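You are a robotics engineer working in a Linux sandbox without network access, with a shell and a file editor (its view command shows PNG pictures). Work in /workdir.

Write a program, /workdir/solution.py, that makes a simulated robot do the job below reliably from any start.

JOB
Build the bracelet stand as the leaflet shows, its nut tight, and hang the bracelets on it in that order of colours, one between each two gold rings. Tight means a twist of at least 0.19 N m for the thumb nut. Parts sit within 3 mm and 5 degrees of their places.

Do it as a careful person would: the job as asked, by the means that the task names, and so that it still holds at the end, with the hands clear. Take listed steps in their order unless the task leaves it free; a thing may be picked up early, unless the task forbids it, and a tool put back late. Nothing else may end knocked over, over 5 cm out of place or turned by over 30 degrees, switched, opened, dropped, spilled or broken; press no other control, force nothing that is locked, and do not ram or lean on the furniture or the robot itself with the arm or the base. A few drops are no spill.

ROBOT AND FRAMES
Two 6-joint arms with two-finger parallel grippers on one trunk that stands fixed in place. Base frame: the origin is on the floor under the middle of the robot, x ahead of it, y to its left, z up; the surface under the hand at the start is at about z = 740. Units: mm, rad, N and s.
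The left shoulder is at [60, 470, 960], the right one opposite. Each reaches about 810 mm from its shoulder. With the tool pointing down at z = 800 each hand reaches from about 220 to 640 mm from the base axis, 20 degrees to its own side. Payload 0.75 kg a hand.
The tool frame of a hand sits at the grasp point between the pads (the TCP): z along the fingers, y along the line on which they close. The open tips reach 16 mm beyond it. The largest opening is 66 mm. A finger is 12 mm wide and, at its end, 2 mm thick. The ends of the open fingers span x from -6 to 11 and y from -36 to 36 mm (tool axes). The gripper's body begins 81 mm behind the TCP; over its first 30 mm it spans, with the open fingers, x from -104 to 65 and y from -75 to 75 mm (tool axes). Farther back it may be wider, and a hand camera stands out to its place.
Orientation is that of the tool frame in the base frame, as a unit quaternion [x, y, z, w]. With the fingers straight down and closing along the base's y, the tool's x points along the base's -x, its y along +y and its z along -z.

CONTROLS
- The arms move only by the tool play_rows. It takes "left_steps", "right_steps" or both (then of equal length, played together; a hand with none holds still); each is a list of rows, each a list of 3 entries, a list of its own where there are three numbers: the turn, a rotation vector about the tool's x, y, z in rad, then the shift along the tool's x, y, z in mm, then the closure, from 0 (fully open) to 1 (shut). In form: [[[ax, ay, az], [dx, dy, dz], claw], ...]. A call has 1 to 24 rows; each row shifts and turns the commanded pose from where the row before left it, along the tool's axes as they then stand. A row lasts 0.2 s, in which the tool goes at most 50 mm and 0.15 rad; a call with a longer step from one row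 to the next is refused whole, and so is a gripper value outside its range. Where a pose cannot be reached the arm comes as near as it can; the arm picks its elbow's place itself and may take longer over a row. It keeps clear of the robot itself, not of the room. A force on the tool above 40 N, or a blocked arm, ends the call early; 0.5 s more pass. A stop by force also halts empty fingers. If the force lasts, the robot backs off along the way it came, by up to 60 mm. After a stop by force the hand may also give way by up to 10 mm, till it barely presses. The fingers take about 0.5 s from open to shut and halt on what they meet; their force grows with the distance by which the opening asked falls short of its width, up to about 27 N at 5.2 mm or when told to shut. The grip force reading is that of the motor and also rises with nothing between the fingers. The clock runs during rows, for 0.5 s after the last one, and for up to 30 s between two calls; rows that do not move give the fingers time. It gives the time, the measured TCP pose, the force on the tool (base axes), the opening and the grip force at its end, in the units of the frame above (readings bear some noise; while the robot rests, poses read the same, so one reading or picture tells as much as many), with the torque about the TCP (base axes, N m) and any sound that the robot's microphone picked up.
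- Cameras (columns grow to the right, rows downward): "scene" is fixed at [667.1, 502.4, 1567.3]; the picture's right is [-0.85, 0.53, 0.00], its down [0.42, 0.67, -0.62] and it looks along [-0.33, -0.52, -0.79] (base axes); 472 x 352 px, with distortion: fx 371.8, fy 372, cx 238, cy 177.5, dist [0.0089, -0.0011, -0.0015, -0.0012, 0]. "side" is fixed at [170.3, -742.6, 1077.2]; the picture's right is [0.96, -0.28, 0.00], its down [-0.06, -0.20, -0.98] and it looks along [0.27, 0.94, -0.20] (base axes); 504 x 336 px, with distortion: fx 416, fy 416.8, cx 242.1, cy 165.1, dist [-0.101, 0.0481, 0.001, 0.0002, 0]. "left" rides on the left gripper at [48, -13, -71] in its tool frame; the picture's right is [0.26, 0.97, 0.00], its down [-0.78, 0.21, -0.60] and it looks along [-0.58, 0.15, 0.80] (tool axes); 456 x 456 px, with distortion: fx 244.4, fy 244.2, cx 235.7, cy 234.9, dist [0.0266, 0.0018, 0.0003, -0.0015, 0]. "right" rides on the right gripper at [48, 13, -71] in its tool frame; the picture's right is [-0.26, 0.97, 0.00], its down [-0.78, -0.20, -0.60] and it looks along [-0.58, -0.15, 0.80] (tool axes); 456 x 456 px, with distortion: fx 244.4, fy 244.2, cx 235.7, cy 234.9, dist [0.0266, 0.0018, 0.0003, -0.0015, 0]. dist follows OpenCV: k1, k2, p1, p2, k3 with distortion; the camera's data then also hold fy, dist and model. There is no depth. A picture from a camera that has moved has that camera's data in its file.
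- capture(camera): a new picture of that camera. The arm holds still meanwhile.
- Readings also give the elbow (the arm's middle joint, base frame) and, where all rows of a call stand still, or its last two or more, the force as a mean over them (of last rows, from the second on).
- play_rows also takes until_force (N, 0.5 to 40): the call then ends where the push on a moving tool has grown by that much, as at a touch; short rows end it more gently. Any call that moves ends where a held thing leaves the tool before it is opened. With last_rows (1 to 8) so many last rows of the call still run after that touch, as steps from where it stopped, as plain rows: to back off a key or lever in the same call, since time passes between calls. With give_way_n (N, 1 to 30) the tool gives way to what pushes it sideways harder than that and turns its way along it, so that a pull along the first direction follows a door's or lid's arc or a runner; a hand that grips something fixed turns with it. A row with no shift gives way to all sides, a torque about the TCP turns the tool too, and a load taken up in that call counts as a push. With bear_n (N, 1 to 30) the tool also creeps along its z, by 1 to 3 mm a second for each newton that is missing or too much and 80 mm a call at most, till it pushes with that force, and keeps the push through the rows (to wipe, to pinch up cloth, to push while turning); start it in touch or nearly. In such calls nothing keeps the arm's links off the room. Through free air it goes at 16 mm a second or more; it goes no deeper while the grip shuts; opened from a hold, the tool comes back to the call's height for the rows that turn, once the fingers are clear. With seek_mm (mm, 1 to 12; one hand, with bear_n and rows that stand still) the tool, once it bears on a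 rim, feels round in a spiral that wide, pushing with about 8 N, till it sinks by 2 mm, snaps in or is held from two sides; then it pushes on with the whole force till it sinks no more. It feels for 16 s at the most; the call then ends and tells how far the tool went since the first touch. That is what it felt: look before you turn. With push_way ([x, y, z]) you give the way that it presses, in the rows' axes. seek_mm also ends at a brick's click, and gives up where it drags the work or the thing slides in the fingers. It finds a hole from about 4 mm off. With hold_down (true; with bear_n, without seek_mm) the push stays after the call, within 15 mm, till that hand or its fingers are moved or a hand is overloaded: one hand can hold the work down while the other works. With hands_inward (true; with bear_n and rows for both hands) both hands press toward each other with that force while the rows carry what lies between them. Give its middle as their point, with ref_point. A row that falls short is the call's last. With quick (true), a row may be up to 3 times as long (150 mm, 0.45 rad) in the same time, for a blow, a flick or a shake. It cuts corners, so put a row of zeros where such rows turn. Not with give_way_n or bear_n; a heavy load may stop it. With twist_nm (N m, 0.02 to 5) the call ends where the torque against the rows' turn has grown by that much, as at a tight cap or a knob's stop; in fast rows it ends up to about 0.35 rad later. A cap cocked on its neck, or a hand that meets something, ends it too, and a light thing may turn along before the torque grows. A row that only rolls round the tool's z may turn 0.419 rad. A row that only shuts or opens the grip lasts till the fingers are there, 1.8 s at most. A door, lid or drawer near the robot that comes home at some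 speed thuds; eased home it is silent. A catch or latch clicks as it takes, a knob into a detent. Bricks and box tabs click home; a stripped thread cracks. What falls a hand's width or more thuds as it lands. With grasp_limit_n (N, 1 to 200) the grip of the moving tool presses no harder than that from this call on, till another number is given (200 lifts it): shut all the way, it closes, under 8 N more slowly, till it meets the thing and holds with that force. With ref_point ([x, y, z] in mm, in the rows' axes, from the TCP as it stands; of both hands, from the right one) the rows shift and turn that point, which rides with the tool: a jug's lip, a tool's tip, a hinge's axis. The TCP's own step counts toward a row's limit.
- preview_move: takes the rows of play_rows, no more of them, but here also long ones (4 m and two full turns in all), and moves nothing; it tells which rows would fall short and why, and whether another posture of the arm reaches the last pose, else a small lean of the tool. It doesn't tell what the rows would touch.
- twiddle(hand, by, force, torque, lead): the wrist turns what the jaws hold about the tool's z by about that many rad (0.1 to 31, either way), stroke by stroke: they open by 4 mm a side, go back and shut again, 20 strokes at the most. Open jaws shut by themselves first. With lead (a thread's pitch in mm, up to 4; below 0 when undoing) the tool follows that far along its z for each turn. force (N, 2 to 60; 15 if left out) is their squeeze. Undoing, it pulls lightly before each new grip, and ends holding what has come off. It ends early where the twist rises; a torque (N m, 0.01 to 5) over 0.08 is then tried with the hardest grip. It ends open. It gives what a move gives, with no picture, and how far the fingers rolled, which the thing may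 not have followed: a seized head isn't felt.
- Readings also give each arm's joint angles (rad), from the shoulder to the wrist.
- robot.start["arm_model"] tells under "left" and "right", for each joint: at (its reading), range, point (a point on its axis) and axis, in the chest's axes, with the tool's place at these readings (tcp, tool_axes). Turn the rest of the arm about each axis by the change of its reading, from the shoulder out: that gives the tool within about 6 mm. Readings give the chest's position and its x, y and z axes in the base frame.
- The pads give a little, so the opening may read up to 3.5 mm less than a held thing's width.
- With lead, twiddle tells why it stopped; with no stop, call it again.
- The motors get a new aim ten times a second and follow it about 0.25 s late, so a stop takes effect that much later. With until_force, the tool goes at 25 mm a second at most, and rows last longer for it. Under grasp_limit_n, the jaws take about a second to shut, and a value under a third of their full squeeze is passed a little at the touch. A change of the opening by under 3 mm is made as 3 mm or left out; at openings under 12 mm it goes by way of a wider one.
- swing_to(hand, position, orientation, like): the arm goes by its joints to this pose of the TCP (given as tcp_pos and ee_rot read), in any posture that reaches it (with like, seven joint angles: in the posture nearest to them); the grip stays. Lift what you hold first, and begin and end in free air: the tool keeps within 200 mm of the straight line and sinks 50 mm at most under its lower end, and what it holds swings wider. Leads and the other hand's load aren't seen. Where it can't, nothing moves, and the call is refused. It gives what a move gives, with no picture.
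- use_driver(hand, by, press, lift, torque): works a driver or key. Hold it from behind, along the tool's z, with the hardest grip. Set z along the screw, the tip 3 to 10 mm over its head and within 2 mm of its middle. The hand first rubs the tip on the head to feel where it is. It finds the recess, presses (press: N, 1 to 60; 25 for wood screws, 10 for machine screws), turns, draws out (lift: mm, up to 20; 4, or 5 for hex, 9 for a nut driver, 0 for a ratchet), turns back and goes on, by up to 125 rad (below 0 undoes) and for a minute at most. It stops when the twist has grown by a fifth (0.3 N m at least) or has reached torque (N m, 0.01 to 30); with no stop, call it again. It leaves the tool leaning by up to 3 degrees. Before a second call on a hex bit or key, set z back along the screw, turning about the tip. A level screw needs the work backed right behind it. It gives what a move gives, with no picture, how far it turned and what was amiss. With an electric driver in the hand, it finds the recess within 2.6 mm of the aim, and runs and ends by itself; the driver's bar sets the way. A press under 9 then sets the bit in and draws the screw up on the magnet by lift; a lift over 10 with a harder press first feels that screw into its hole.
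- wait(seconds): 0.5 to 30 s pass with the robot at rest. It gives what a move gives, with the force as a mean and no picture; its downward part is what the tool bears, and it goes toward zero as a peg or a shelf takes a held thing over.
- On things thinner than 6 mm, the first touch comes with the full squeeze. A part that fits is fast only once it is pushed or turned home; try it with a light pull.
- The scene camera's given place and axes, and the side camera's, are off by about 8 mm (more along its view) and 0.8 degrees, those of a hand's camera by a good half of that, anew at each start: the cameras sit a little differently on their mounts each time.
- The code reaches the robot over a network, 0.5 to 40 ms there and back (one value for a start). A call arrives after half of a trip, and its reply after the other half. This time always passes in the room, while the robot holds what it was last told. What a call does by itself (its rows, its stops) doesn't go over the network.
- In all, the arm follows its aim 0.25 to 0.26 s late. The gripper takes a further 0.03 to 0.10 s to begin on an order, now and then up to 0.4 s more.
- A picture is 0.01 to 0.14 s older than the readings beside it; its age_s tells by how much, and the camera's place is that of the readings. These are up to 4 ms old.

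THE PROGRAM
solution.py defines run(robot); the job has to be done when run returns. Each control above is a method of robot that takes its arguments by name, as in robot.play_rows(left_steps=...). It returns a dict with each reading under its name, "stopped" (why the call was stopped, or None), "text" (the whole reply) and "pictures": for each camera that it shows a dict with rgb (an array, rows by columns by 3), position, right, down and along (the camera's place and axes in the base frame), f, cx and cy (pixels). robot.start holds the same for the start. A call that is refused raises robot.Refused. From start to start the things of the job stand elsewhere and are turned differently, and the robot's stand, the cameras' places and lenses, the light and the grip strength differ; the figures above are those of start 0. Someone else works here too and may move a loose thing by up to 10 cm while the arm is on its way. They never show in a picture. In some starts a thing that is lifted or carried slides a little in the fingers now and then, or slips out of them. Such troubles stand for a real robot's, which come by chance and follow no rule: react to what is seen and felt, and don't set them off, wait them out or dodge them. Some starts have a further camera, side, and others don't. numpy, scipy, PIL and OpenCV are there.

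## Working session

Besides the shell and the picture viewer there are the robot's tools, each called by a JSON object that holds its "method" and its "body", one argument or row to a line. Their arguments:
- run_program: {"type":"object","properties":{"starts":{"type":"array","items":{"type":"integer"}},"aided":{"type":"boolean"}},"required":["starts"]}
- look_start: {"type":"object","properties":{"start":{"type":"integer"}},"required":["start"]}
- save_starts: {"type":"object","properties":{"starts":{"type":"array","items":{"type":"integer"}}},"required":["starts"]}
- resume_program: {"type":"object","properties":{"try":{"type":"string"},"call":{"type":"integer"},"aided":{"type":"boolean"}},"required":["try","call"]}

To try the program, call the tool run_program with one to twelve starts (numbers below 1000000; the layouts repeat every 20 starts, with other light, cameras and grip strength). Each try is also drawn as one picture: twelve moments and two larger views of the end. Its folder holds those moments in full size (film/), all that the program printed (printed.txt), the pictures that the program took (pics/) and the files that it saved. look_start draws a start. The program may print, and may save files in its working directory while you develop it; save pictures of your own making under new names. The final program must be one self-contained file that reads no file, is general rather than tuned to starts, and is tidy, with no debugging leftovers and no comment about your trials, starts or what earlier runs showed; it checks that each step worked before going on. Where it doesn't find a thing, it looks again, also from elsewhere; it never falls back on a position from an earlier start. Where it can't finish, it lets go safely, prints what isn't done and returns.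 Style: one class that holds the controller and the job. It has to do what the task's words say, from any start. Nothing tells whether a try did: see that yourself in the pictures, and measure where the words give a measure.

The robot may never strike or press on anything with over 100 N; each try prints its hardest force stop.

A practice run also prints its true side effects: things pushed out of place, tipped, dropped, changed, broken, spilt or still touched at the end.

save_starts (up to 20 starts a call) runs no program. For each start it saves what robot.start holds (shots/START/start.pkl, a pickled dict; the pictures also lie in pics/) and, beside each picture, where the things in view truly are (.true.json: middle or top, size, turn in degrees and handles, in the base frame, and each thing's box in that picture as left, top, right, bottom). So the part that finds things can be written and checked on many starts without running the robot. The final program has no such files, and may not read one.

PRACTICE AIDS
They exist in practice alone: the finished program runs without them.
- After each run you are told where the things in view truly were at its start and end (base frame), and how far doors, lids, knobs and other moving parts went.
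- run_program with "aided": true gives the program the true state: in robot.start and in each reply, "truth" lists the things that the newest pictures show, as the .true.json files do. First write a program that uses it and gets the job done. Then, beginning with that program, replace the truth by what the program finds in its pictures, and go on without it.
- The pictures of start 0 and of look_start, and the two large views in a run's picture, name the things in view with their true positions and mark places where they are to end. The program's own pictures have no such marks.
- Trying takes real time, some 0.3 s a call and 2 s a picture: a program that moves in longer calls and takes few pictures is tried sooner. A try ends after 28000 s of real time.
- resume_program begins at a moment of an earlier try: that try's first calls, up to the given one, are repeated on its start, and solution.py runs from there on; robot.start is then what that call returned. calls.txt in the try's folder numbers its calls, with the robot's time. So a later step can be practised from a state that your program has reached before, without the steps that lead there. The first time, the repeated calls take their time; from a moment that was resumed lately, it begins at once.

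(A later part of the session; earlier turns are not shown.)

```bash
cd /workdir; cat runs/049*/log.txt | grep TEXT | sed 's/^[^T]*TEXT//; s/[0-9.-]\+/N/g' | sort | uniq -c | sort -rn | cut -c1-220; grep -l "NOT FOUND\|NO OBS" runs/049*/log.txt | wc -l; grep "NO OBS" runs/049*/log.txt; grep -v '  move\|  pic\| stroke' runs/049_start52/log.txt | cut -c1-150 | sed -n 1,75p
```

```text
     24  stopped in row N (left hand): the torque grew by the amount asked; the commanded pose is now the measured one
12
[   0.0] FOUND board [425.9, 53.51, 752.11, -0.02, -0.01, -1.07] [(3.4, [0.68], [380.0, 100.0, 752.0], [0.0, 0.0, 1.0]), (3.39, [0.68], [380.0, 50.0, 
[  18.9] NOT FOUND sleeve  [(0.55, [0.25], [73.0, 233.0, 8.0], [0.0, 0.0, 1.0]), (0.54, [0.24], [73.0, 224.0, 8.0], [0.0, 0.0, 1.0])]
[  18.9] NOT FOUND nut  [(1.3, [0.63], [73.0, 224.0, 8.0], [0.0, 0.0, 1.0]), (1.28, [0.63], [73.0, 233.0, 8.0], [0.0, 0.0, 1.0])]
[  24.6] NOT FOUND sleeve  []
[  24.6] NOT FOUND nut  []
[  29.4] FOUND sleeve [224.64, -24.27, -4.02, 0.07, 0.2, 50.41] [(1.17, [0.45], [226.0, -27.0, -4.0], [0.0, 0.0, 1.0]), (1.16, [0.45], [228.0, -27.0, 
[  29.4] FOUND nut [85.4, 228.0, 7.97, 0.04, -0.08, 2.88] [(1.56, [0.61], [92.0, 228.0, 8.0], [0.0, 0.0, 1.0]), (1.56, [0.61], [83.0, 228.0, 8.0], [0.
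[  34.4] HUES [226.   2. 140.  50. 269.  32.]
[  34.4] MARK board call 14
[  34.4] PICK post right 11.1 [ 0.1  8.8 -4.7] [103.0, -210.0, 2.0, 0.0, 0.0, 0.0]
[  63.9] TURN post right 14.0 width 17.3
[  75.2] OBSERVER [440.2  58.7 871.4] [ 6.6 -2.5 -7.1]
[  79.7] HOVER post [0.79, 0.66, 4.14, 0.05, -0.18, 0.07]
[  84.5] PECK post [0.55, 0.69, -0.75, 0.33, 0.05, 0.14]
[  88.6] HOVER post [-0.49, -0.71, 4.25, 0.02, 0.08, 0.15]
[  93.5] PECK post [0.93, 0.93, -0.7, 0.06, -0.33, -0.13]
[  97.8] HOVER post [0.24, 0.73, 4.37, -0.18, -0.07, 0.2]
[ 102.7] PECK post [1.33, 1.78, -0.4, 0.23, -0.32, -0.28]
[ 113.9] HOVER post [-0.24, -0.46, 4.17, -0.11, 0.17, 0.23]
[ 118.8] PECK post [3.91, 1.65, -0.22, 0.13, -0.14, -0.34]
[ 122.7] HOVER post [0.2, -0.69, 3.72, -0.02, -0.18, -0.11]
[ 127.6] PECK post [0.14, 0.25, -5.58, -0.19, 0.08, -0.14]
[ 130.3] SEAT post [0.12, -0.06, -14.97, -2.45, 0.7, 0.02]
[ 132.7] SEAT post [-0.08, 0.17, -15.63, -1.43, 0.69, -0.03]
[ 134.7] SEAT post [-0.12, 0.6, -20.46, -0.39, 0.58, -0.18]
[ 139.8] LEFT post [-0.29, 0.17, -20.22, 0.07, 0.1, -0.1]
[ 139.8] MARK post call 107
[ 158.2] NOT FOUND sleeve  [(0.86, [0.35], [208.0, -21.0, -4.0], [0.0, 0.0, 1.0]), (0.83, [0.34], [213.0, -21.0, -4.0], [0.0, 0.0, 1.0])]
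[ 193.2] NOT FOUND sleeve  [(1.69, [0.32, 0.38], [61.0, -1.0, 176.0], [0.0, -0.0, 1.0]), (1.65, [0.31, 0.36], [61.0, -1.0, 149.0], [0.0, -0.0, 1.0])]
[ 223.3] NOT FOUND sleeve  [(1.56, [0.21, 0.41], [61.0, -0.0, 116.0], [-0.0, -0.0, 1.0]), (1.51, [0.21, 0.4], [61.0, -0.0, 76.0], [-0.0, -0.0, 1.0])]
[ 255.7] NOT FOUND sleeve  [(0.84, [0.15, 0.28], [61.0, -1.0, 149.0], [-0.0, -0.0, 1.0]), (0.82, [0.23, 0.2], [61.0, -0.0, 116.0], [-0.0, -0.0, 1.0])]
[ 290.3] NOT FOUND sleeve  [(1.51, [0.26, 0.48], [60.0, 0.0, 116.0], [-0.0, 0.0, 1.0]), (1.5, [0.29, 0.21, 0.26], [61.0, 0.0, 46.0], [-0.0, 0.0, 1.0])
[ 322.6] NOT FOUND sleeve  [(1.67, [0.4, 0.33, 0.11], [61.0, 0.0, 34.0], [-0.0, 0.0, 1.0]), (1.47, [0.24, 0.27, 0.27], [60.0, 0.0, 76.0], [-0.0, 0.0, 
[ 354.8] FOUND sleeve [-130.73, 187.89, 7.63, 1.74, -0.87, 85.07] [(5.14, [0.52, 0.6, 0.6], [-131.0, 188.0, 7.0], [0.0, -0.0, 1.0]), (1.29, [0.0, 0.33
[ 382.3] FOUND sleeve [-131.19, 187.78, 7.53, 0.82, 1.61, -94.84] [(6.18, [0.57, 0.76, 0.58], [-131.0, 188.0, 8.0], [0.0, -0.0, 1.0]), (6.1, [0.57, 0.
[ 382.3] PICK sleeve left 10.0 [-0.7 -7.7 -6.4] [-131.19, 187.78, 7.53, 0.82, 1.61, -94.84]
[ 406.7] TURN sleeve left 11.2 width 31.3
[ 421.2] OBSERVER [423.   -9.8 960.1] [ 9.   3.2 -3. ]
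[ 434.9] HOVER sleeve [0.03, -0.38, 148.19, 0.2, -0.31, -89.88]
[ 439.7] PECK sleeve [-0.03, 0.25, 139.59, 0.87, -0.24, -89.98]
[ 451.5] SEAT sleeve [0.25, -0.62, 28.58, -0.26, -0.2, -90.1]
[ 456.8] LEFT sleeve [0.53, -0.41, 28.42, 0.05, 0.39, -89.17]
[ 456.8] MARK sleeve call 228
[ 456.8] PICK bar left 9.5 [ 5.3 -0.  -8.5] [-105.0, 0.0, 28.0, 0.0, 0.0, 0.0]
[ 486.1] TURN bar left 14.0 width 39.0
[ 498.7] OBSERVER [370.3 -33.  982.2] [ 9.3  3.3 -1.4]
[ 504.8] HOVER bar [0.55, -0.06, 196.47, -0.06, 0.14, 0.04]
[ 509.6] PECK bar [-0.45, -0.17, 189.25, -0.36, -0.18, -0.04]
[ 516.0] SEAT bar [-0.1, 0.0, 155.63, -0.2, -0.17, 0.52]
[ 521.4] LEFT bar [-0.11, 0.33, 155.43, -0.22, 0.17, 0.1]
[ 521.4] MARK bar call 275
[ 536.9] FOUND nut [85.64, 228.06, 8.05, 0.03, 0.05, -8.54] [(1.6, [0.51], [83.0, 228.0, 8.0], [0.0, 0.0, 1.0]), (1.57, [0.52], [74.0, 228.0, 8.0], [0
[ 536.9] PICK nut left 12.7 [-1.1 -7.3 -6.7] [85.64, 228.06, 8.05, 0.03, 0.05, -8.54]
[ 557.8] TURN nut left 15.2 width 25.4
[ 573.4] OBSERVER [468.8 -57.  990.6] [ 4.7  8.  -3.6]
[ 587.3] HOVER nut [-0.58, 0.18, 40.14, 0.08, -0.26, 60.09]
[ 592.1] PECK nut [-0.92, -0.06, 34.09, 0.15, -0.44, 59.62]
[ 601.8] LEFT nut [-0.13, 0.67, 33.52, 0.08, 0.45, -8.69]
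[ 601.8] STROKE left 25 -90 50
[ 608.1] OBSERVER [439.  -91.4 975.4] [ 5.3  8.3 -1.8]
[ 977.3]   TEXT stopped in row 8 (left hand): the torque grew by the amount asked; the commanded pose is now the measured one
[1005.7]   TEXT stopped in row 11 (left hand): the torque grew by the amount asked; the commanded pose is now the measured one
[1007.5] ASKEW [-0.29, -0.02, 133.85, -0.03, 0.05, 1.47]
[1010.5] MARK nut call 555
[1010.5] PICK green left -5.7 [ 8.1 -0.1 -5.8] [-8.0, 245.0, 40.0, 0.0, 0.0, 0.0]
[1023.9] TROUBLE green there is no room to take the green ['hang:2109', 'thread:2086', 'fetch:1839', 'pick_up:1768', 'take:1726']
[1023.9] MARK trouble_green1 call 560
[1032.1] PICK green left -5.5 [ 7.1 -0.2 -7.1] [-8.7, 246.25, 39.7, -1.55, -8.77, 0.23]
[1054.3] TURN green left -inf width 8.4
[1063.5] OVER green 13.1 1 [-0.1  9.9  1.5]
[1089.5] TURN green right 9.7 width 8.4
[1121.0] HUNG green True [ 0.1 -0.6 -0.4] [-0.3, -0.7] 0.6 
[1121.0] MARK green call 613
[1121.0] PICK yellow right -5.4 [ 8.1 -0.1 -5.8] [-8.0, -145.0, 40.0, 0.0, 0.0, 0.0]
[1139.1] TURN yellow right -inf width 8.4
```

```bash
cd /workdir && du -sh runs && ls src dev && wc -l src/* && grep -n "def gold_spots" -A45 src/d_find.py
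```

```text
1.7G	runs
dev:
at3.pkl
b.sh
carry.py
core.py
debug.py
drops.py
dry.py
dsum.py
e1.py
e2.py
e3.py
e4.py
ed.py
f1.py
f2.py
f3.py
final.py
fit0.py
g1.py
g2.py
g3.py
g4.py
hunt.py
kin.py
lg.sh
mont.py
prep.py
pv.py
rounds.py
t1.py
t10.py
t11.py
t12.py
t13.py
t14.py
t15.py
t16.py
t17.py
t18.py
t19.py
t2.py
t3.py
t4.py
t5.py
t6.py
t7.py
t8.py
t9.py
vis0.py
x2.py
x_all.py
x_br.py
x_clumsy.py
x_drop.py
x_full.py
x_go.py
x_nut.py
x_post.py
x_prev.py
x_r.py
x_res.py
x_sl.py
x_sv.py
x_tq.py
xlib.py
zones.py
zoom.py

src:
a_geometry.py
b_pictures.py
c_core.py
d_find.py
e_hands.py
f_job.py
   517 src/a_geometry.py
   295 src/b_pictures.py
   561 src/c_core.py
   250 src/d_find.py
   231 src/e_hands.py
   367 src/f_job.py
  2221 total
52:    def gold_spots(self, picture):
53-        """The places on and round the board where a picture shows gold that is nothing known."""
54-        x, y = np.mgrid[-200:220:3., -420:420:3.]
55-        z = np.interp(board_edge(x, y), (0, 25), (13, 1))
56-        camera = self.where(picture['camera'])
57-        places = apply(self.where('board'), np.stack([x, y, z], -1))
58-        seen = apply(inverse(camera), places)
59-        gold = pick(np.float32(goldness(picture)), project(picture, seen)) * in_view(picture, seen)
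60-        some = gold > 0.1
61-        solids = self.screen(None, picture['camera'], margin=3)
62-        gold[some] *= ~hidden(camera[:3, 3], places[some], solids)
63-        gold[abs(board_edge(x, y)) < 7] *= 0.5
64-        gold = cv2.GaussianBlur(gold, (0, 0), 3.5)
65-        peaks = np.argwhere((gold == cv2.dilate(gold, np.ones((9, 9)))) & (gold > 0.12))
66-        return [(x[i, j], y[i, j]) for i, j in sorted(peaks, key=lambda ij: -gold[tuple(ij)])[:4]]
67-
68-    def spot(self, picture, name):
69-        """Looks for the sleeve or the nut in a picture. Tells whether it is there."""
70-        self.shapes.pop(name, None)
71-        half, yaws = (16, range(0, 90, 18)) if name == 'sleeve' else (11, [0])
72-        guesses = [guess for x, y in self.gold_spots(picture)
73-                   for guess in resting_poses(x, y, half, yaws)]
74-        found = self.discover([picture], name, 'board', guesses, 0.45)
75-        if found and self.value[name][2, 2] > np.cos(2 * DEG):
76-            self.lying.add(name)
77-        elif found:
78-            self.lying.discard(name)
79-        return found
80-
81-    def scan(self, x, y):
82-        """Looks down on a place on the board with the nearer hand. Tells whether it can."""
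83-        hand = 'left' if y >= 0 else 'right'
84-        target = apply(self.where('board'), corners(around(x, 55), around(y, 90), (30, 30))[::2])
85-        if abs(y) < 120:
86-            self.park(OTHER[hand])
87-        if not self.view(hand, target, -15 * SIDE[hand], 70, 260, but=self.shapes):
88-            return False
89-        self.look(hand)
90-        return True
91-
92-    def keepsake(self, picture, label):
93-        """A hand camera's picture for later use. Its camera stays behind over the board, under the
94-        label, and a mask leaves out the fingers and the edges of what is known."""
95-        camera, unknown = picture['camera'], np.ones(picture['rgb'].shape[:2], np.float32)
96-        for name in self.shapes:
97-            at = self.relative(name, camera)[0]
```

```bash
cd /workdir && python dev/final.py && sed -n 1,520p solution.py
```

```text
unused {'__init__', 'run', '_'}
undefined {'refusal', 'trouble', 'StandBuilder'}
no such attribute set()
unused in survey {'seen'}
2198 lines
"""Builds the bracelet stand and hangs the bracelets on it.

The arms are soft and their readings are off, so all fine work goes by sight: models of the parts
are fitted to the edges in the hand cameras' pictures, and a Kalman filter turns these fits into the
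poses of the parts and of the hands. While one hand joins two parts, the other watches from aside.

Units are mm, rad, N and s. Yaws, pitches, headings and dips are in degrees.
"""
from contextlib import suppress
from functools import partial
from itertools import product
from operator import itemgetter
from types import SimpleNamespace

import cv2
import numpy as np
from numpy.linalg import norm
from scipy.ndimage import gaussian_filter1d
from scipy.optimize import linear_sum_assignment
from scipy.sparse.csgraph import dijkstra
from scipy.spatial import ConvexHull, KDTree
from scipy.spatial.transform import Rotation

# ---------------------------------------------------------------- poses (4 x 4 matrices)

UP = np.array([0., 0., 1.])
DEG = np.pi / 180


def pose(place=(0, 0, 0), axes=np.eye(3)):
    matrix = np.eye(4)
    matrix[:3, :3], matrix[:3, 3] = axes, place
    return matrix


def cross_matrix(v):
    return np.array([[0, -v[2], v[1]], [v[2], 0, -v[0]], [-v[1], v[0], 0]])


def turn(*vector):
    """The rotation matrix of a rotation vector."""
    angle = norm(vector) + 1e-12
    k = cross_matrix(vector) / angle
    return np.eye(3) + np.sin(angle) * k + (1 - np.cos(angle)) * k @ k


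def inverse(a):
    return pose(-a[:3, :3].T @ a[:3, 3], a[:3, :3].T)


def motion(vector):
    """The pose of a six-vector: a shift and a rotation vector."""
    return pose(vector[:3], turn(*vector[3:]))


def between(a, b):
    """The six-vector that leads from pose a to pose b, in the axes of a."""
    step = inverse(a) @ b
    return np.r_[step[:3, 3], Rotation.from_matrix(step[:3, :3]).as_rotvec()]


def apply(a, points):
    return np.asarray(points, float) @ a[:3, :3].T + a[:3, 3]


def adjoint(a):
    """Takes six-vectors from the axes of a pose to those in which it is given."""
    axes = a[:3, :3]
    return np.block([[axes, cross_matrix(a[:3, 3]) @ axes], [np.zeros((3, 3)), axes]])


def raised(a, height):
    return pose(UP * height) @ a


def behind(tool, distance):
    """A tool pose drawn back along its fingers."""
    return tool @ pose(-UP * distance)


def spun(degrees):
    return pose(axes=turn(0, 0, degrees * DEG))


def yaw_of(a, axis=0):
    """The heading of an axis of a pose, in degrees."""
    return np.arctan2(a[1, axis], a[0, axis]) / DEG


def unit(v):
    return v / (norm(v, axis=-1, keepdims=True) + 1e-12)


def tool_axes(yaw, pitch, roll=0):
    """Fingers leaning from straight down by pitch, toward yaw, then rolled. In degrees."""
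    return (turn(0, 0, yaw * DEG) @ turn(0, -pitch * DEG, 0) @ np.diag([-1., 1., -1.])
            @ turn(0, 0, roll * DEG))


def spread(shift, angle):
    """The covariance of a pose, from standard deviations in mm and degrees."""
    return np.diag(np.r_[np.ones(3) * shift, np.ones(3) * angle * DEG] ** 2)


# ---------------------------------------------------------------- the arms

HANDS = ('left', 'right')
SIDE = {'left': 1, 'right': -1}
OTHER = {'left': 'right', 'right': 'left'}
SHOULDER = {hand: np.array([60., 470. * SIDE[hand], 960.]) for hand in HANDS}
JOINT_SIGNS = {'left': np.array([-1, 1, 1, -1, 1, -1]), 'right': np.ones(6)}
JOINT_LOW = np.array([-3.0, -1.78, 0.06, -3.0, 0.12, -3.0])
JOINT_HIGH = np.array([3.0, 1.21, 3.05, 3.0, 2.17, 3.0])
UPPER_ARM = np.array([60., 0., 300.])
FOREARM = 300.
WRIST_TO_TCP = 199.8
WIDEST = 66.
PINCH = np.array([4., 0., 15.])  # where the fingertips meet, in the tool's axes


def chain(hand, q):
    """The tool's pose at the joint angles q, each joint's axis, and a point on each axis."""
    waist = turn(0, 0, q[0])
    upper, lower = waist @ turn(0, q[1], 0), waist @ turn(0, q[1] + q[2], 0)
    rolled = lower @ turn(0, 0, q[3])
    tool = rolled @ turn(0, q[4], 0) @ turn(0, 0, q[5])
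    elbow = SHOULDER[hand] + upper @ UPPER_ARM
    wrist = elbow + lower[:, 2] * FOREARM
    axes = np.array([UP, waist[:, 1], waist[:, 1], lower[:, 2], rolled[:, 1], tool[:, 2]])
    points = np.array([SHOULDER[hand], SHOULDER[hand], elbow, wrist, wrist, wrist])
    return pose(wrist + tool[:, 2] * WRIST_TO_TCP, tool), axes, points


def stretch(hand, tool):
    """How far the wrist is from the shoulder."""
    return norm(apply(tool, [0, 0, -WRIST_TO_TCP]) - SHOULDER[hand])


def joint_angles(hand, tool):
    """The joint angles for a tool pose, or None. The wrist always bends the same way, because the
    arm cannot be led through the posture in which it is straight."""
    wrist = apply(tool, [0, 0, -WRIST_TO_TCP]) - SHOULDER[hand]
    span, upper = norm(wrist), norm(UPPER_ARM)
    if not 150 < span < 603:
        return None
    waist, lean = np.arctan2(wrist[1], wrist[0]), np.arccos(wrist[2] / span)
    shoulder = (lean - np.arccos((upper ** 2 + span ** 2 - FOREARM ** 2) / (2 * upper * span))
                - np.arctan2(UPPER_ARM[0], UPPER_ARM[2]))
    forearm = lean + np.arccos((FOREARM ** 2 + span ** 2 - upper ** 2) / (2 * FOREARM * span))
    rest = (turn(0, 0, waist) @ turn(0, forearm, 0)).T @ tool[:3, :3]
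    q = np.array([waist, shoulder, forearm - shoulder, np.arctan2(rest[1, 2], rest[0, 2]),
                  np.arccos(np.clip(rest[2, 2], -1, 1)), np.arctan2(rest[2, 1], -rest[2, 0])])
    return q if np.all((JOINT_LOW < q) & (q < JOINT_HIGH)) else None


def spare_angle(q):
    """How far the joints keep from their limits."""
    return np.minimum(q - JOINT_LOW, JOINT_HIGH - q).min()


def reaching(hand, tool):
    """Joint angles that bring the fingertips to their place in a tool pose. Where the arm is a
    little too short for it, the tool leans."""
    for _ in range(3):
        wrist = -PINCH - WRIST_TO_TCP * UP
        lever = np.cross(wrist, unit(apply(inverse(tool), SHOULDER[hand]) - PINCH - wrist))
        angle = np.clip((stretch(hand, tool) - 602) / (norm(lever) + 1), 0, 3 * DEG)
        tool = tool @ pose(PINCH, turn(*unit(lever) * angle)) @ pose(-PINCH)
    q = joint_angles(hand, tool)
    if q is None:
        raise RuntimeError('a place is out of reach')
    return q


def weight_torques(hand, q):
    """About what the arm's own weight asks of each joint (N m)."""
    tool, axes, points = chain(hand, q)
    shoulder, elbow, wrist = points[1:4]
    links = ((0.8, 0.3 * shoulder + 0.7 * elbow, 2), (0.75, 0.45 * elbow + 0.55 * wrist, 3),
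             (0.95, apply(tool, [-12, 0, -125]), 6))
    torques = np.zeros(6)
    for mass, centre, joints in links:
        lever = centre - points[:joints]
        torques[:joints] += 9.81e-3 * mass * (lever[:, 0] * axes[:joints, 1]
                                              - lever[:, 1] * axes[:joints, 0])
    return torques


# ---------------------------------------------------------------- shapes

PLANES = 14
BEAD_RADIUS, RING_RADIUS, BEADS = 4.8, 32.7, 20


def corners(x, y, z):
    """The corners of a box. Each extent is a pair of limits or a half width."""
    return np.array(list(product(*[e if np.ndim(e) else (-e, e) for e in (x, y, z)])), float)


def box_edges(x, y, z, bottom=True):
    c = corners(x, y, z)
    return [(c[i], c[i | bit]) for i in range(8) for bit in (1, 2, 4)
            if not i & bit and (bottom or (i | bit) & 1)]


def outline(points):
    return list(zip(points, np.roll(points, -1, axis=0)))


def rectangle(x, y, z):
    return outline(corners(x, y, (z, z))[[0, 2, 6, 4]])


def circle(radius, axis, at, count=24):
    """Points round the y (1) or z (2) axis, at a place along it."""
    angles = np.arange(count) * 2 * np.pi / count
    return np.insert(radius * np.c_[np.cos(angles), np.sin(angles)], axis, at, axis=1)


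def drum(radius, axis, start, end):
    """The corners of a prism that stands for a cylinder."""
    return np.vstack([circle(radius, axis, start, 12), circle(radius, axis, end, 12)])


def around(centre, half):
    return centre - half, centre + half


def skin(points, spacing):
    """Points on the surface of the convex hull of points."""
    found = [points]
    for triangle in points[ConvexHull(points).simplices]:
        n = int(norm(triangle - np.roll(triangle, 1, axis=0), axis=1).max() / spacing) + 1
        found.append(np.array([(i, j, n - i - j) for i in range(n + 1)
                               for j in range(n + 1 - i)]) @ triangle / n)
    found = np.vstack(found)
    return found[np.unique(np.round(found / spacing), axis=0, return_index=True)[1].tolist()
                 + list(range(len(points)))]


def shape(solids=(), edges=(), rods=(), beads=(), spacing=6):
    """A rigid thing: convex solids and beads that hide and collide, and what a camera sees of it.

    Edges are pairs of points; rods (two points and a radius) and beads show their outlines."""
    beads = np.reshape(beads, (-1, 3))
    planes = np.tile([0, 0, 0, -1e6], (len(solids) + len(beads), PLANES, 1))
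    centres = [(points.min(0) + points.max(0)) / 2 for points in solids]
    for k, points in enumerate(solids):
        faces = np.unique(ConvexHull(points).equations.round(4), axis=0)
        planes[k, :len(faces)] = faces
    radii = [norm(points - centre, axis=1).max() for points, centre in zip(solids, centres)]
    points = [skin(points, spacing) for points in solids]
    points += [beads + BEAD_RADIUS * way for way in np.r_[np.eye(3), -np.eye(3)]]
    points = np.vstack(points)
    return SimpleNamespace(planes=planes, centres=np.array(centres + list(beads)),
                           radii=np.array(radii + [BEAD_RADIUS] * len(beads)),
                           size=norm(np.ptp(points, axis=0)),
                           middle=(points.min(0) + points.max(0)) / 2,
                           points=points, edges=np.reshape(edges, (-1, 2, 3)),
                           rods=[(np.array(a), np.array(b), r) for a, b, r in rods], beads=beads)


def lookalikes(thing):
    """The turns about a shape's middle that leave its bounding box as it is."""
    extent = np.ptp(thing.points, axis=0)
    return [pose(thing.middle, axes) @ pose(-thing.middle)
            for axes in Rotation.create_group('O').as_matrix()
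            if np.allclose(abs(axes) @ extent, extent, atol=1)]


# ---------------------------------------------------------------- the kit

# The board's origin is on its mat, the foot's at the mouth of its hole, the post's at its lower
# end, and that of every other part in its middle. Foot, post and bar come in the board's holders,
# and the bracelets in the slots of its racks.
TABLE = -12.
FOOT_HEIGHT, HOLE_DEPTH = 26., 20.
SHAFT_TOP, TENON_TOP, STUD_TOP = 135., 173., 185.
GOLD_RINGS = (23., 55., 87., 119.)
NUT_SEAT, HANGING = 28., -8.
RACK_X, RACK_TOP, RING_HEIGHT = -8., 28., 40.
SLOTS = (145., 195., 245., -145., -195., -245.)
ON_BOARD = {'foot': (60, 0, FOOT_HEIGHT), 'post': (103, -210, 2), 'bar': (-105, 0, 28)}


def board_edge(x, y):
    """How far a place lies beyond the board's edge."""
    return np.maximum(abs(x) - 140, abs(y) - 290)


def resting_poses(x, y, half, yaws):
    """How a small square part may lie near a place, each way with its covariance: flat on the
    board, flat on the table, or leaning from the board's edge down to the table."""
    flat, leaning = spread((3, 5, 0.3), (0.3, 0.3, 7)), spread((1.5, 5, 0.7), (3, 3, 7))
    beyond = board_edge(x, y)
    outward = np.array([np.sign(x), 0, 0] if beyond == abs(x) - 140 else [0, np.sign(y), 0])
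    edge = pose((x, y, 0) - beyond * outward, np.c_[outward, np.cross(UP, outward), UP])
    for yaw in yaws:
        reach = half * (abs(np.cos(yaw * DEG)) + abs(np.sin(yaw * DEG)))
        ways = [(-out, 8, 0) for out in range(3, 300, 9)]
        ways += [(reach + out, 8 + TABLE, 0) for out in range(3, 300, 9)]
        ways += [(-TABLE / np.tan(tilt) - reach * np.cos(tilt) + 8 * np.sin(tilt),
                  TABLE + reach * np.sin(tilt) + 8 * np.cos(tilt), tilt)
                 for tilt in np.array([19, 25, 32, 40]) * DEG]
        for out, z, tilt in ways:
            if abs(out - beyond) < 12:
                axes, doubt = adjoint(spun(-yaw)), leaning if tilt else flat
                yield edge @ pose((out, 0, z), turn(0, tilt, 0)) @ spun(yaw), axes @ doubt @ axes.T


def board_shape():
    blocks = [(around(RACK_X, 47), around(195 * s, 70), (0, RACK_TOP)) for s in (1, -1)]
    blocks += [(around(103, 25), around(-210, 25), (0, 22))]
    blocks += [(around(-105 + 24.5 * a, 3.5), around(71 * b, 6), (0, 30))
               for a, b in product((1, -1), repeat=2)]
    edges = rectangle(138, 287.5, 0)
    edges += [edge for block in blocks for edge in box_edges(*block, bottom=False)]
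    edges += [edge for y in SLOTS
              for edge in rectangle(around(RACK_X, 39.3), around(y, 5.9), RACK_TOP)]
    blocks += [(around(-105, 20), around(y, 8), (0, 7)) for y in (-71, 0, 71)]
    return shape([corners(*block) for block in blocks + [(140, 290, (TABLE, 0))]], edges,
                 spacing=40)


def bar_shape():
    bands = [s * y + side for s, y, side in product((1, -1), GOLD_RINGS[1:], (1.4, -1.4))]
    edges = box_edges(20, 17, 20) + rectangle(6.65, 6.65, 20) + rectangle(6.65, 6.65, -20)
    edges += [edge for y in bands for edge in outline(circle(20.4, 1, y, 20))]
    return shape([corners(20, 17, 20), drum(20, 1, 17, 128), drum(20, 1, -128, -17)], edges,
                 [((0, 26 * s, 0), (0, 116 * s, 0), 20) for s in (1, -1)], spacing=8)


def sleeve_shape():
    walls = [(16, (9.6, 16), 8), (16, (-16, -9.6), 8), ((9.6, 16), 16, 8), ((-16, -9.6), 16, 8)]
    return shape([corners(*wall) for wall in walls],
                 box_edges(16, 16, 8) + rectangle(9.6, 9.6, 8) + rectangle(9.6, 9.6, -8))


def post_shape():
    shaft, tenon = (9, 9, (0, SHAFT_TOP)), (6, 6, (SHAFT_TOP, TENON_TOP))
    edges = box_edges(*shaft) + box_edges(*tenon, bottom=False)
    edges += outline(circle(2.8, 2, STUD_TOP, 6))
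    return shape([corners(*shaft), corners(*tenon), drum(3, 2, TENON_TOP, STUD_TOP)], edges,
                 [((0, 0, TENON_TOP), (0, 0, STUD_TOP), 3)])


def nut_shape():
    rims = ((13.2, 8, 16), (13.2, -3, 16), (8.5, -8, 12), (3, 8, 8), (3, -8, 8))
    return shape([drum(13.2, 2, -3, 8), drum(8.5, 2, -8, -3)],
                 [edge for r, z, count in rims for edge in outline(circle(r, 2, z, count))],
                 [((0, 0, -3), (0, 0, 8), 13.3), ((0, 0, -8), (0, 0, -3), 8.5)])


SHAPES = {
    'board': board_shape(),
    'foot': shape([corners(50, 80, (-FOOT_HEIGHT, 0))],
                  box_edges(50, 80, (-FOOT_HEIGHT, -0.3), bottom=False) + rectangle(9.65, 9.65, 0),
                  spacing=40),
    'post': post_shape(),
    'sleeve': sleeve_shape(),
    'bar': bar_shape(),
    'nut': nut_shape(),
}

GOLDEN = ('sleeve', 'nut')

# The leaflet's order, as each bracelet's place along the bar (to the left of the post).
BAYS = {'green': -39., 'yellow': 39., 'blue': -71., 'orange': 71., 'purple': -103., 'red': 103.}
HUES = {'green': 135, 'yellow': 50, 'blue': 225, 'orange': 25, 'purple': 270, 'red': 0}
SHAPES.update(dict.fromkeys(BAYS, shape(beads=circle(RING_RADIUS, 1, 0, BEADS))))


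# ---------------------------------------------------------------- holds and courses

def pinching(place, *angles):
    """The tool pose whose fingertips meet at a place; the angles are those of tool_axes."""
    axes = tool_axes(*angles)
    return pose(place - axes @ PINCH, axes)


def hold(width, opening, cost, depth, *pinch):
    """A way to hold a part: the tool's pose in its axes, with the tips a depth beyond the pinch."""
    return SimpleNamespace(tool=pinching(*pinch) @ pose((0, 0, depth)),
                           width=width, opening=opening, cost=cost)


def spins(count):
    return [spun(360 * k / count) for k in range(count)]


def either_way_up(turns):
    return turns + [turned @ pose(axes=turn(0, np.pi, 0)) for turned in turns]


# The turns that leave each part as it is.
SYMMETRIES = {'post': spins(4), 'sleeve': either_way_up(spins(4)), 'bar': either_way_up(spins(2)),
              'nut': spins(24)}
SYMMETRIES.update(dict.fromkeys(BAYS, [pose(axes=turn(0, 2 * np.pi * k / BEADS, 0)) @ spin
                                       for k in range(BEADS) for spin in spins(2)]))

# The holds that cost most are for parts that have fallen over.
HOLDS = {
    'post': [hold(25, 45, abs(pitch - 62) / 5, 3, (0, 0, 62), 45, pitch) for pitch in (62, 52, 72)]
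    + [hold(18, opening, 3 + (z - 62) / 10 + abs(pitch - 68) / 6 + (40 - opening) / 4, 3,
            (0, 0, z), 0, pitch)
       for z in (62, 85, 115) for pitch in (62, 75, 90, 115, 45) for opening in (40, 27)],
    'sleeve': [hold(32, opening, abs(pitch - 52) / 8 + (52 - opening) / 4, 1, (0, 0, z), 0, pitch)
               for pitch in (52, 60, 44, 72, 84, 25, 0)
               for opening, z in ((52, 1), (42, 1), (40, 4))]
    + [hold(45, opening, 4 + abs(pitch - 52) / 8 + (62 - opening) / 4, 4, (0, 0, z), 45, pitch)
       for pitch in (52, 60, 72, 84, 38) for opening, z in ((62, 2), (54, 4))]
    + [hold(6.4, 17, 2, 0, (0, 12.8 * side, 3), 0, pitch) for pitch in (0, 15) for side in (1, -1)],
    'bar': [hold(40, 62 - (pitch - 32) / 2, (pitch - 32) / 4, 6, (0, 39 * side, 0), 0, pitch, roll)
            for pitch in (32, 40, 46) for side in (1, -1) for roll in (90, -90)],
    'nut': [hold(26, opening, abs(pitch - 48) / 8 + (44 - opening) / 4, 3, (0, 0, z), 0, pitch)
            for opening, z in ((44, 3), (36, 3), (33, 5.5))
            for pitch in (48, 56, 38, 70, 84, 29, 20, 0)]
    + [hold(26, 36, 8, 1, (0, 0, 2), 0, pitch) for pitch in (130, 150, 180)],
}
HOLDS.update(dict.fromkeys(BAYS, [hold(9.6, 30, 0, 4, (-RING_RADIUS, 0, 0), 0, 90)] + [
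    hold(9.6, 24, 12, depth, (-RING_RADIUS, 0, 0), yaw, pitch)
    for yaw in (60, 90, 115) for pitch, depth in ((90, 2), (60, 0.5), (120, 0.5))]))


def heights(*levels):
    return [pose((0, 0, z)) for z in levels]


# What each part goes onto, and the poses in that thing's axes through which it gets there.
ONTO = {'post': 'foot', 'sleeve': 'post', 'bar': 'post', 'nut': 'bar', **dict.fromkeys(BAYS, 'bar')}
COURSES = {'post': heights(25, 0, -HOLE_DEPTH),
           'sleeve': heights(STUD_TOP + 30, STUD_TOP + 10, STUD_TOP - 15, SHAFT_TOP + 8,
                             110, 70, 40, HOLE_DEPTH + 8),
           'bar': heights(STUD_TOP + 45, STUD_TOP + 25, TENON_TOP + 20, 175, 162, SHAFT_TOP + 20),
           'nut': heights(65, 50, 38) + [pose((0, 0, 33)) @ spun(-yaw) for yaw in (0, 35, 70)]}
COURSES.update({name: [pose((0, y * np.sign(bay), 0)) for y in (170, 145, 116, abs(bay))]
                + [pose((0, bay, HANGING))] for name, bay in BAYS.items()})

# For the parts that are pushed on: the pose of the course at which the two meet, what the free hand
# has to see of that, and its line of sight (its widest heading, its dip and its length).
MOUTHS = {'post': (1, corners(10, 10, (0.5, 40)), 60, 30, 140),
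          'sleeve': (3, corners(16, 16, (115, 165)), 80, 10, 140),
          'bar': (2, corners(20, 17, (150, 215)), 20, 0, 150),
          'nut': (2, corners(13, 13, (22, 55)), 70, 5, 120)}


# ---------------------------------------------------------------- keeping clear

def finger_shape(sign):
    """A finger with its pad at y = 0. It lies on the side of y that the sign tells."""
    points = np.array([(9, -0.1, 16), (9, 1.6, 16), (-1, -0.1, 16), (-1, 1.6, 16),
                       (19.1, 5.2, -35), (19.1, 24, -35), (-19.2, 4.9, -35), (-19.2, 24, -35),
                       (22, 7.5, -62), (22, 30, -52), (-27, 6.5, -55), (-27, 30, -55)])
    points[:, 1] *= sign
    knuckle = drum(9.5, 1, 5 * sign, 28 * sign) + (21, 0, -51.5)
    carriage = corners(21, sorted((6 * sign, 29 * sign)), (-81, -55))
    return shape([points[:8], points[4:], knuckle, carriage], points[[[0, 2], [1, 5], [2, 6]]],
                 spacing=4)


def palm_shape(side):
    blocks = [(22, 75, (-111, -81)), ((-66, -20), 18, (-130, -81)), ((-112, -62), 23, (-135, -95)),
              (32, 32, (-225, -111)), ((20, 66), sorted((-2 * side, -27 * side)), (-92, -66))]
    return shape([corners(*block) for block in blocks], spacing=10)


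FINGERS = {sign: finger_shape(sign) for sign in (1, -1)}
PALMS = {hand: palm_shape(SIDE[hand]) for hand in HANDS}
LINK = shape([drum(30, 2, 0, FOREARM)], spacing=25)

# What else there is to keep clear of. In the board's axes: the table, the wall, the row of leaflets
# and the neighbouring job. In the base frame: the robot's own beam and mast.
SURROUNDINGS = shape([corners((-195, 600), (-1500, 620), (TABLE - 60, TABLE)),
                      corners(900, (620, 700), (-300, 900)),
                      np.vstack([corners((195, 400), (-1500, 310), (TABLE, TABLE)),
                                 corners((250, 400), (-1500, 310), (260, 260))]),
                      corners((-195, 600), (-1500, -520), (TABLE, 120))], spacing=900)
TRUNK = shape([corners((-300, 170), 640, (700, 836)), corners((-200, 40), 60, (836, 1700))],
              spacing=900)


def gather(placed):
    """Joins the solids of several (shape, pose, margin) in the base frame."""
    planes = np.concatenate([thing.planes @ inverse(at) - (0, 0, 0, margin)
                             for thing, at, margin in placed])
    centres = np.concatenate([apply(at, thing.centres) for thing, at, _ in placed])
    radii = np.concatenate([thing.radii + margin for thing, _, margin in placed])
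    return planes, centres, radii


def hidden(eye, points, solids):
    """Which points cannot be seen from the eye."""
    planes, centres, radii = solids
    rays, to_centres = points - eye, centres - eye
    lengths = norm(rays, axis=1)
    along = np.clip(unit(rays) @ to_centres.T, 0, lengths[:, None] - 0.3)
    miss = (to_centres ** 2).sum(1) - 2 * along * (unit(rays) @ to_centres.T) + along ** 2
    ray, solid = np.nonzero(miss < radii ** 2)
    rate = np.einsum('nkc,nc->nk', planes[solid, :, :3], rays[ray]) + 1e-12
    crossing = -(planes[solid] @ np.r_[eye, 1]) / rate
    enters = np.where(rate < 0, crossing, 0).max(1, initial=0)
    leaves = np.where(rate > 0, crossing, 1).min(1, initial=1)
    return np.isin(np.arange(len(points)), ray[enters < leaves])


def gap(points, solids, limit=40.):
    """The least distance from the points to the solids, up to the limit."""
    planes, centres, radii = solids
    near = norm(np.clip(centres, points.min(0), points.max(0)) - centres, axis=1) < radii + limit
    planes, centres, radii = planes[near], centres[near], radii[near]
    squares = (points ** 2).sum(1)[:, None] - 2 * points @ centres.T + (centres ** 2).sum(1)
    point, solid = np.nonzero(squares < (radii + limit) ** 2)
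    flat = np.einsum('nkc,nc->nk', planes[solid, :, :3], points[point]) + planes[solid, :, 3]
    ball = np.sqrt(abs(squares[point, solid])) - radii[solid]
    return np.maximum(flat.max(1), ball).min(initial=limit)


# ---------------------------------------------------------------- pictures

QUARTER_TURN = np.float32([[0, 1], [-1, 0]])
```

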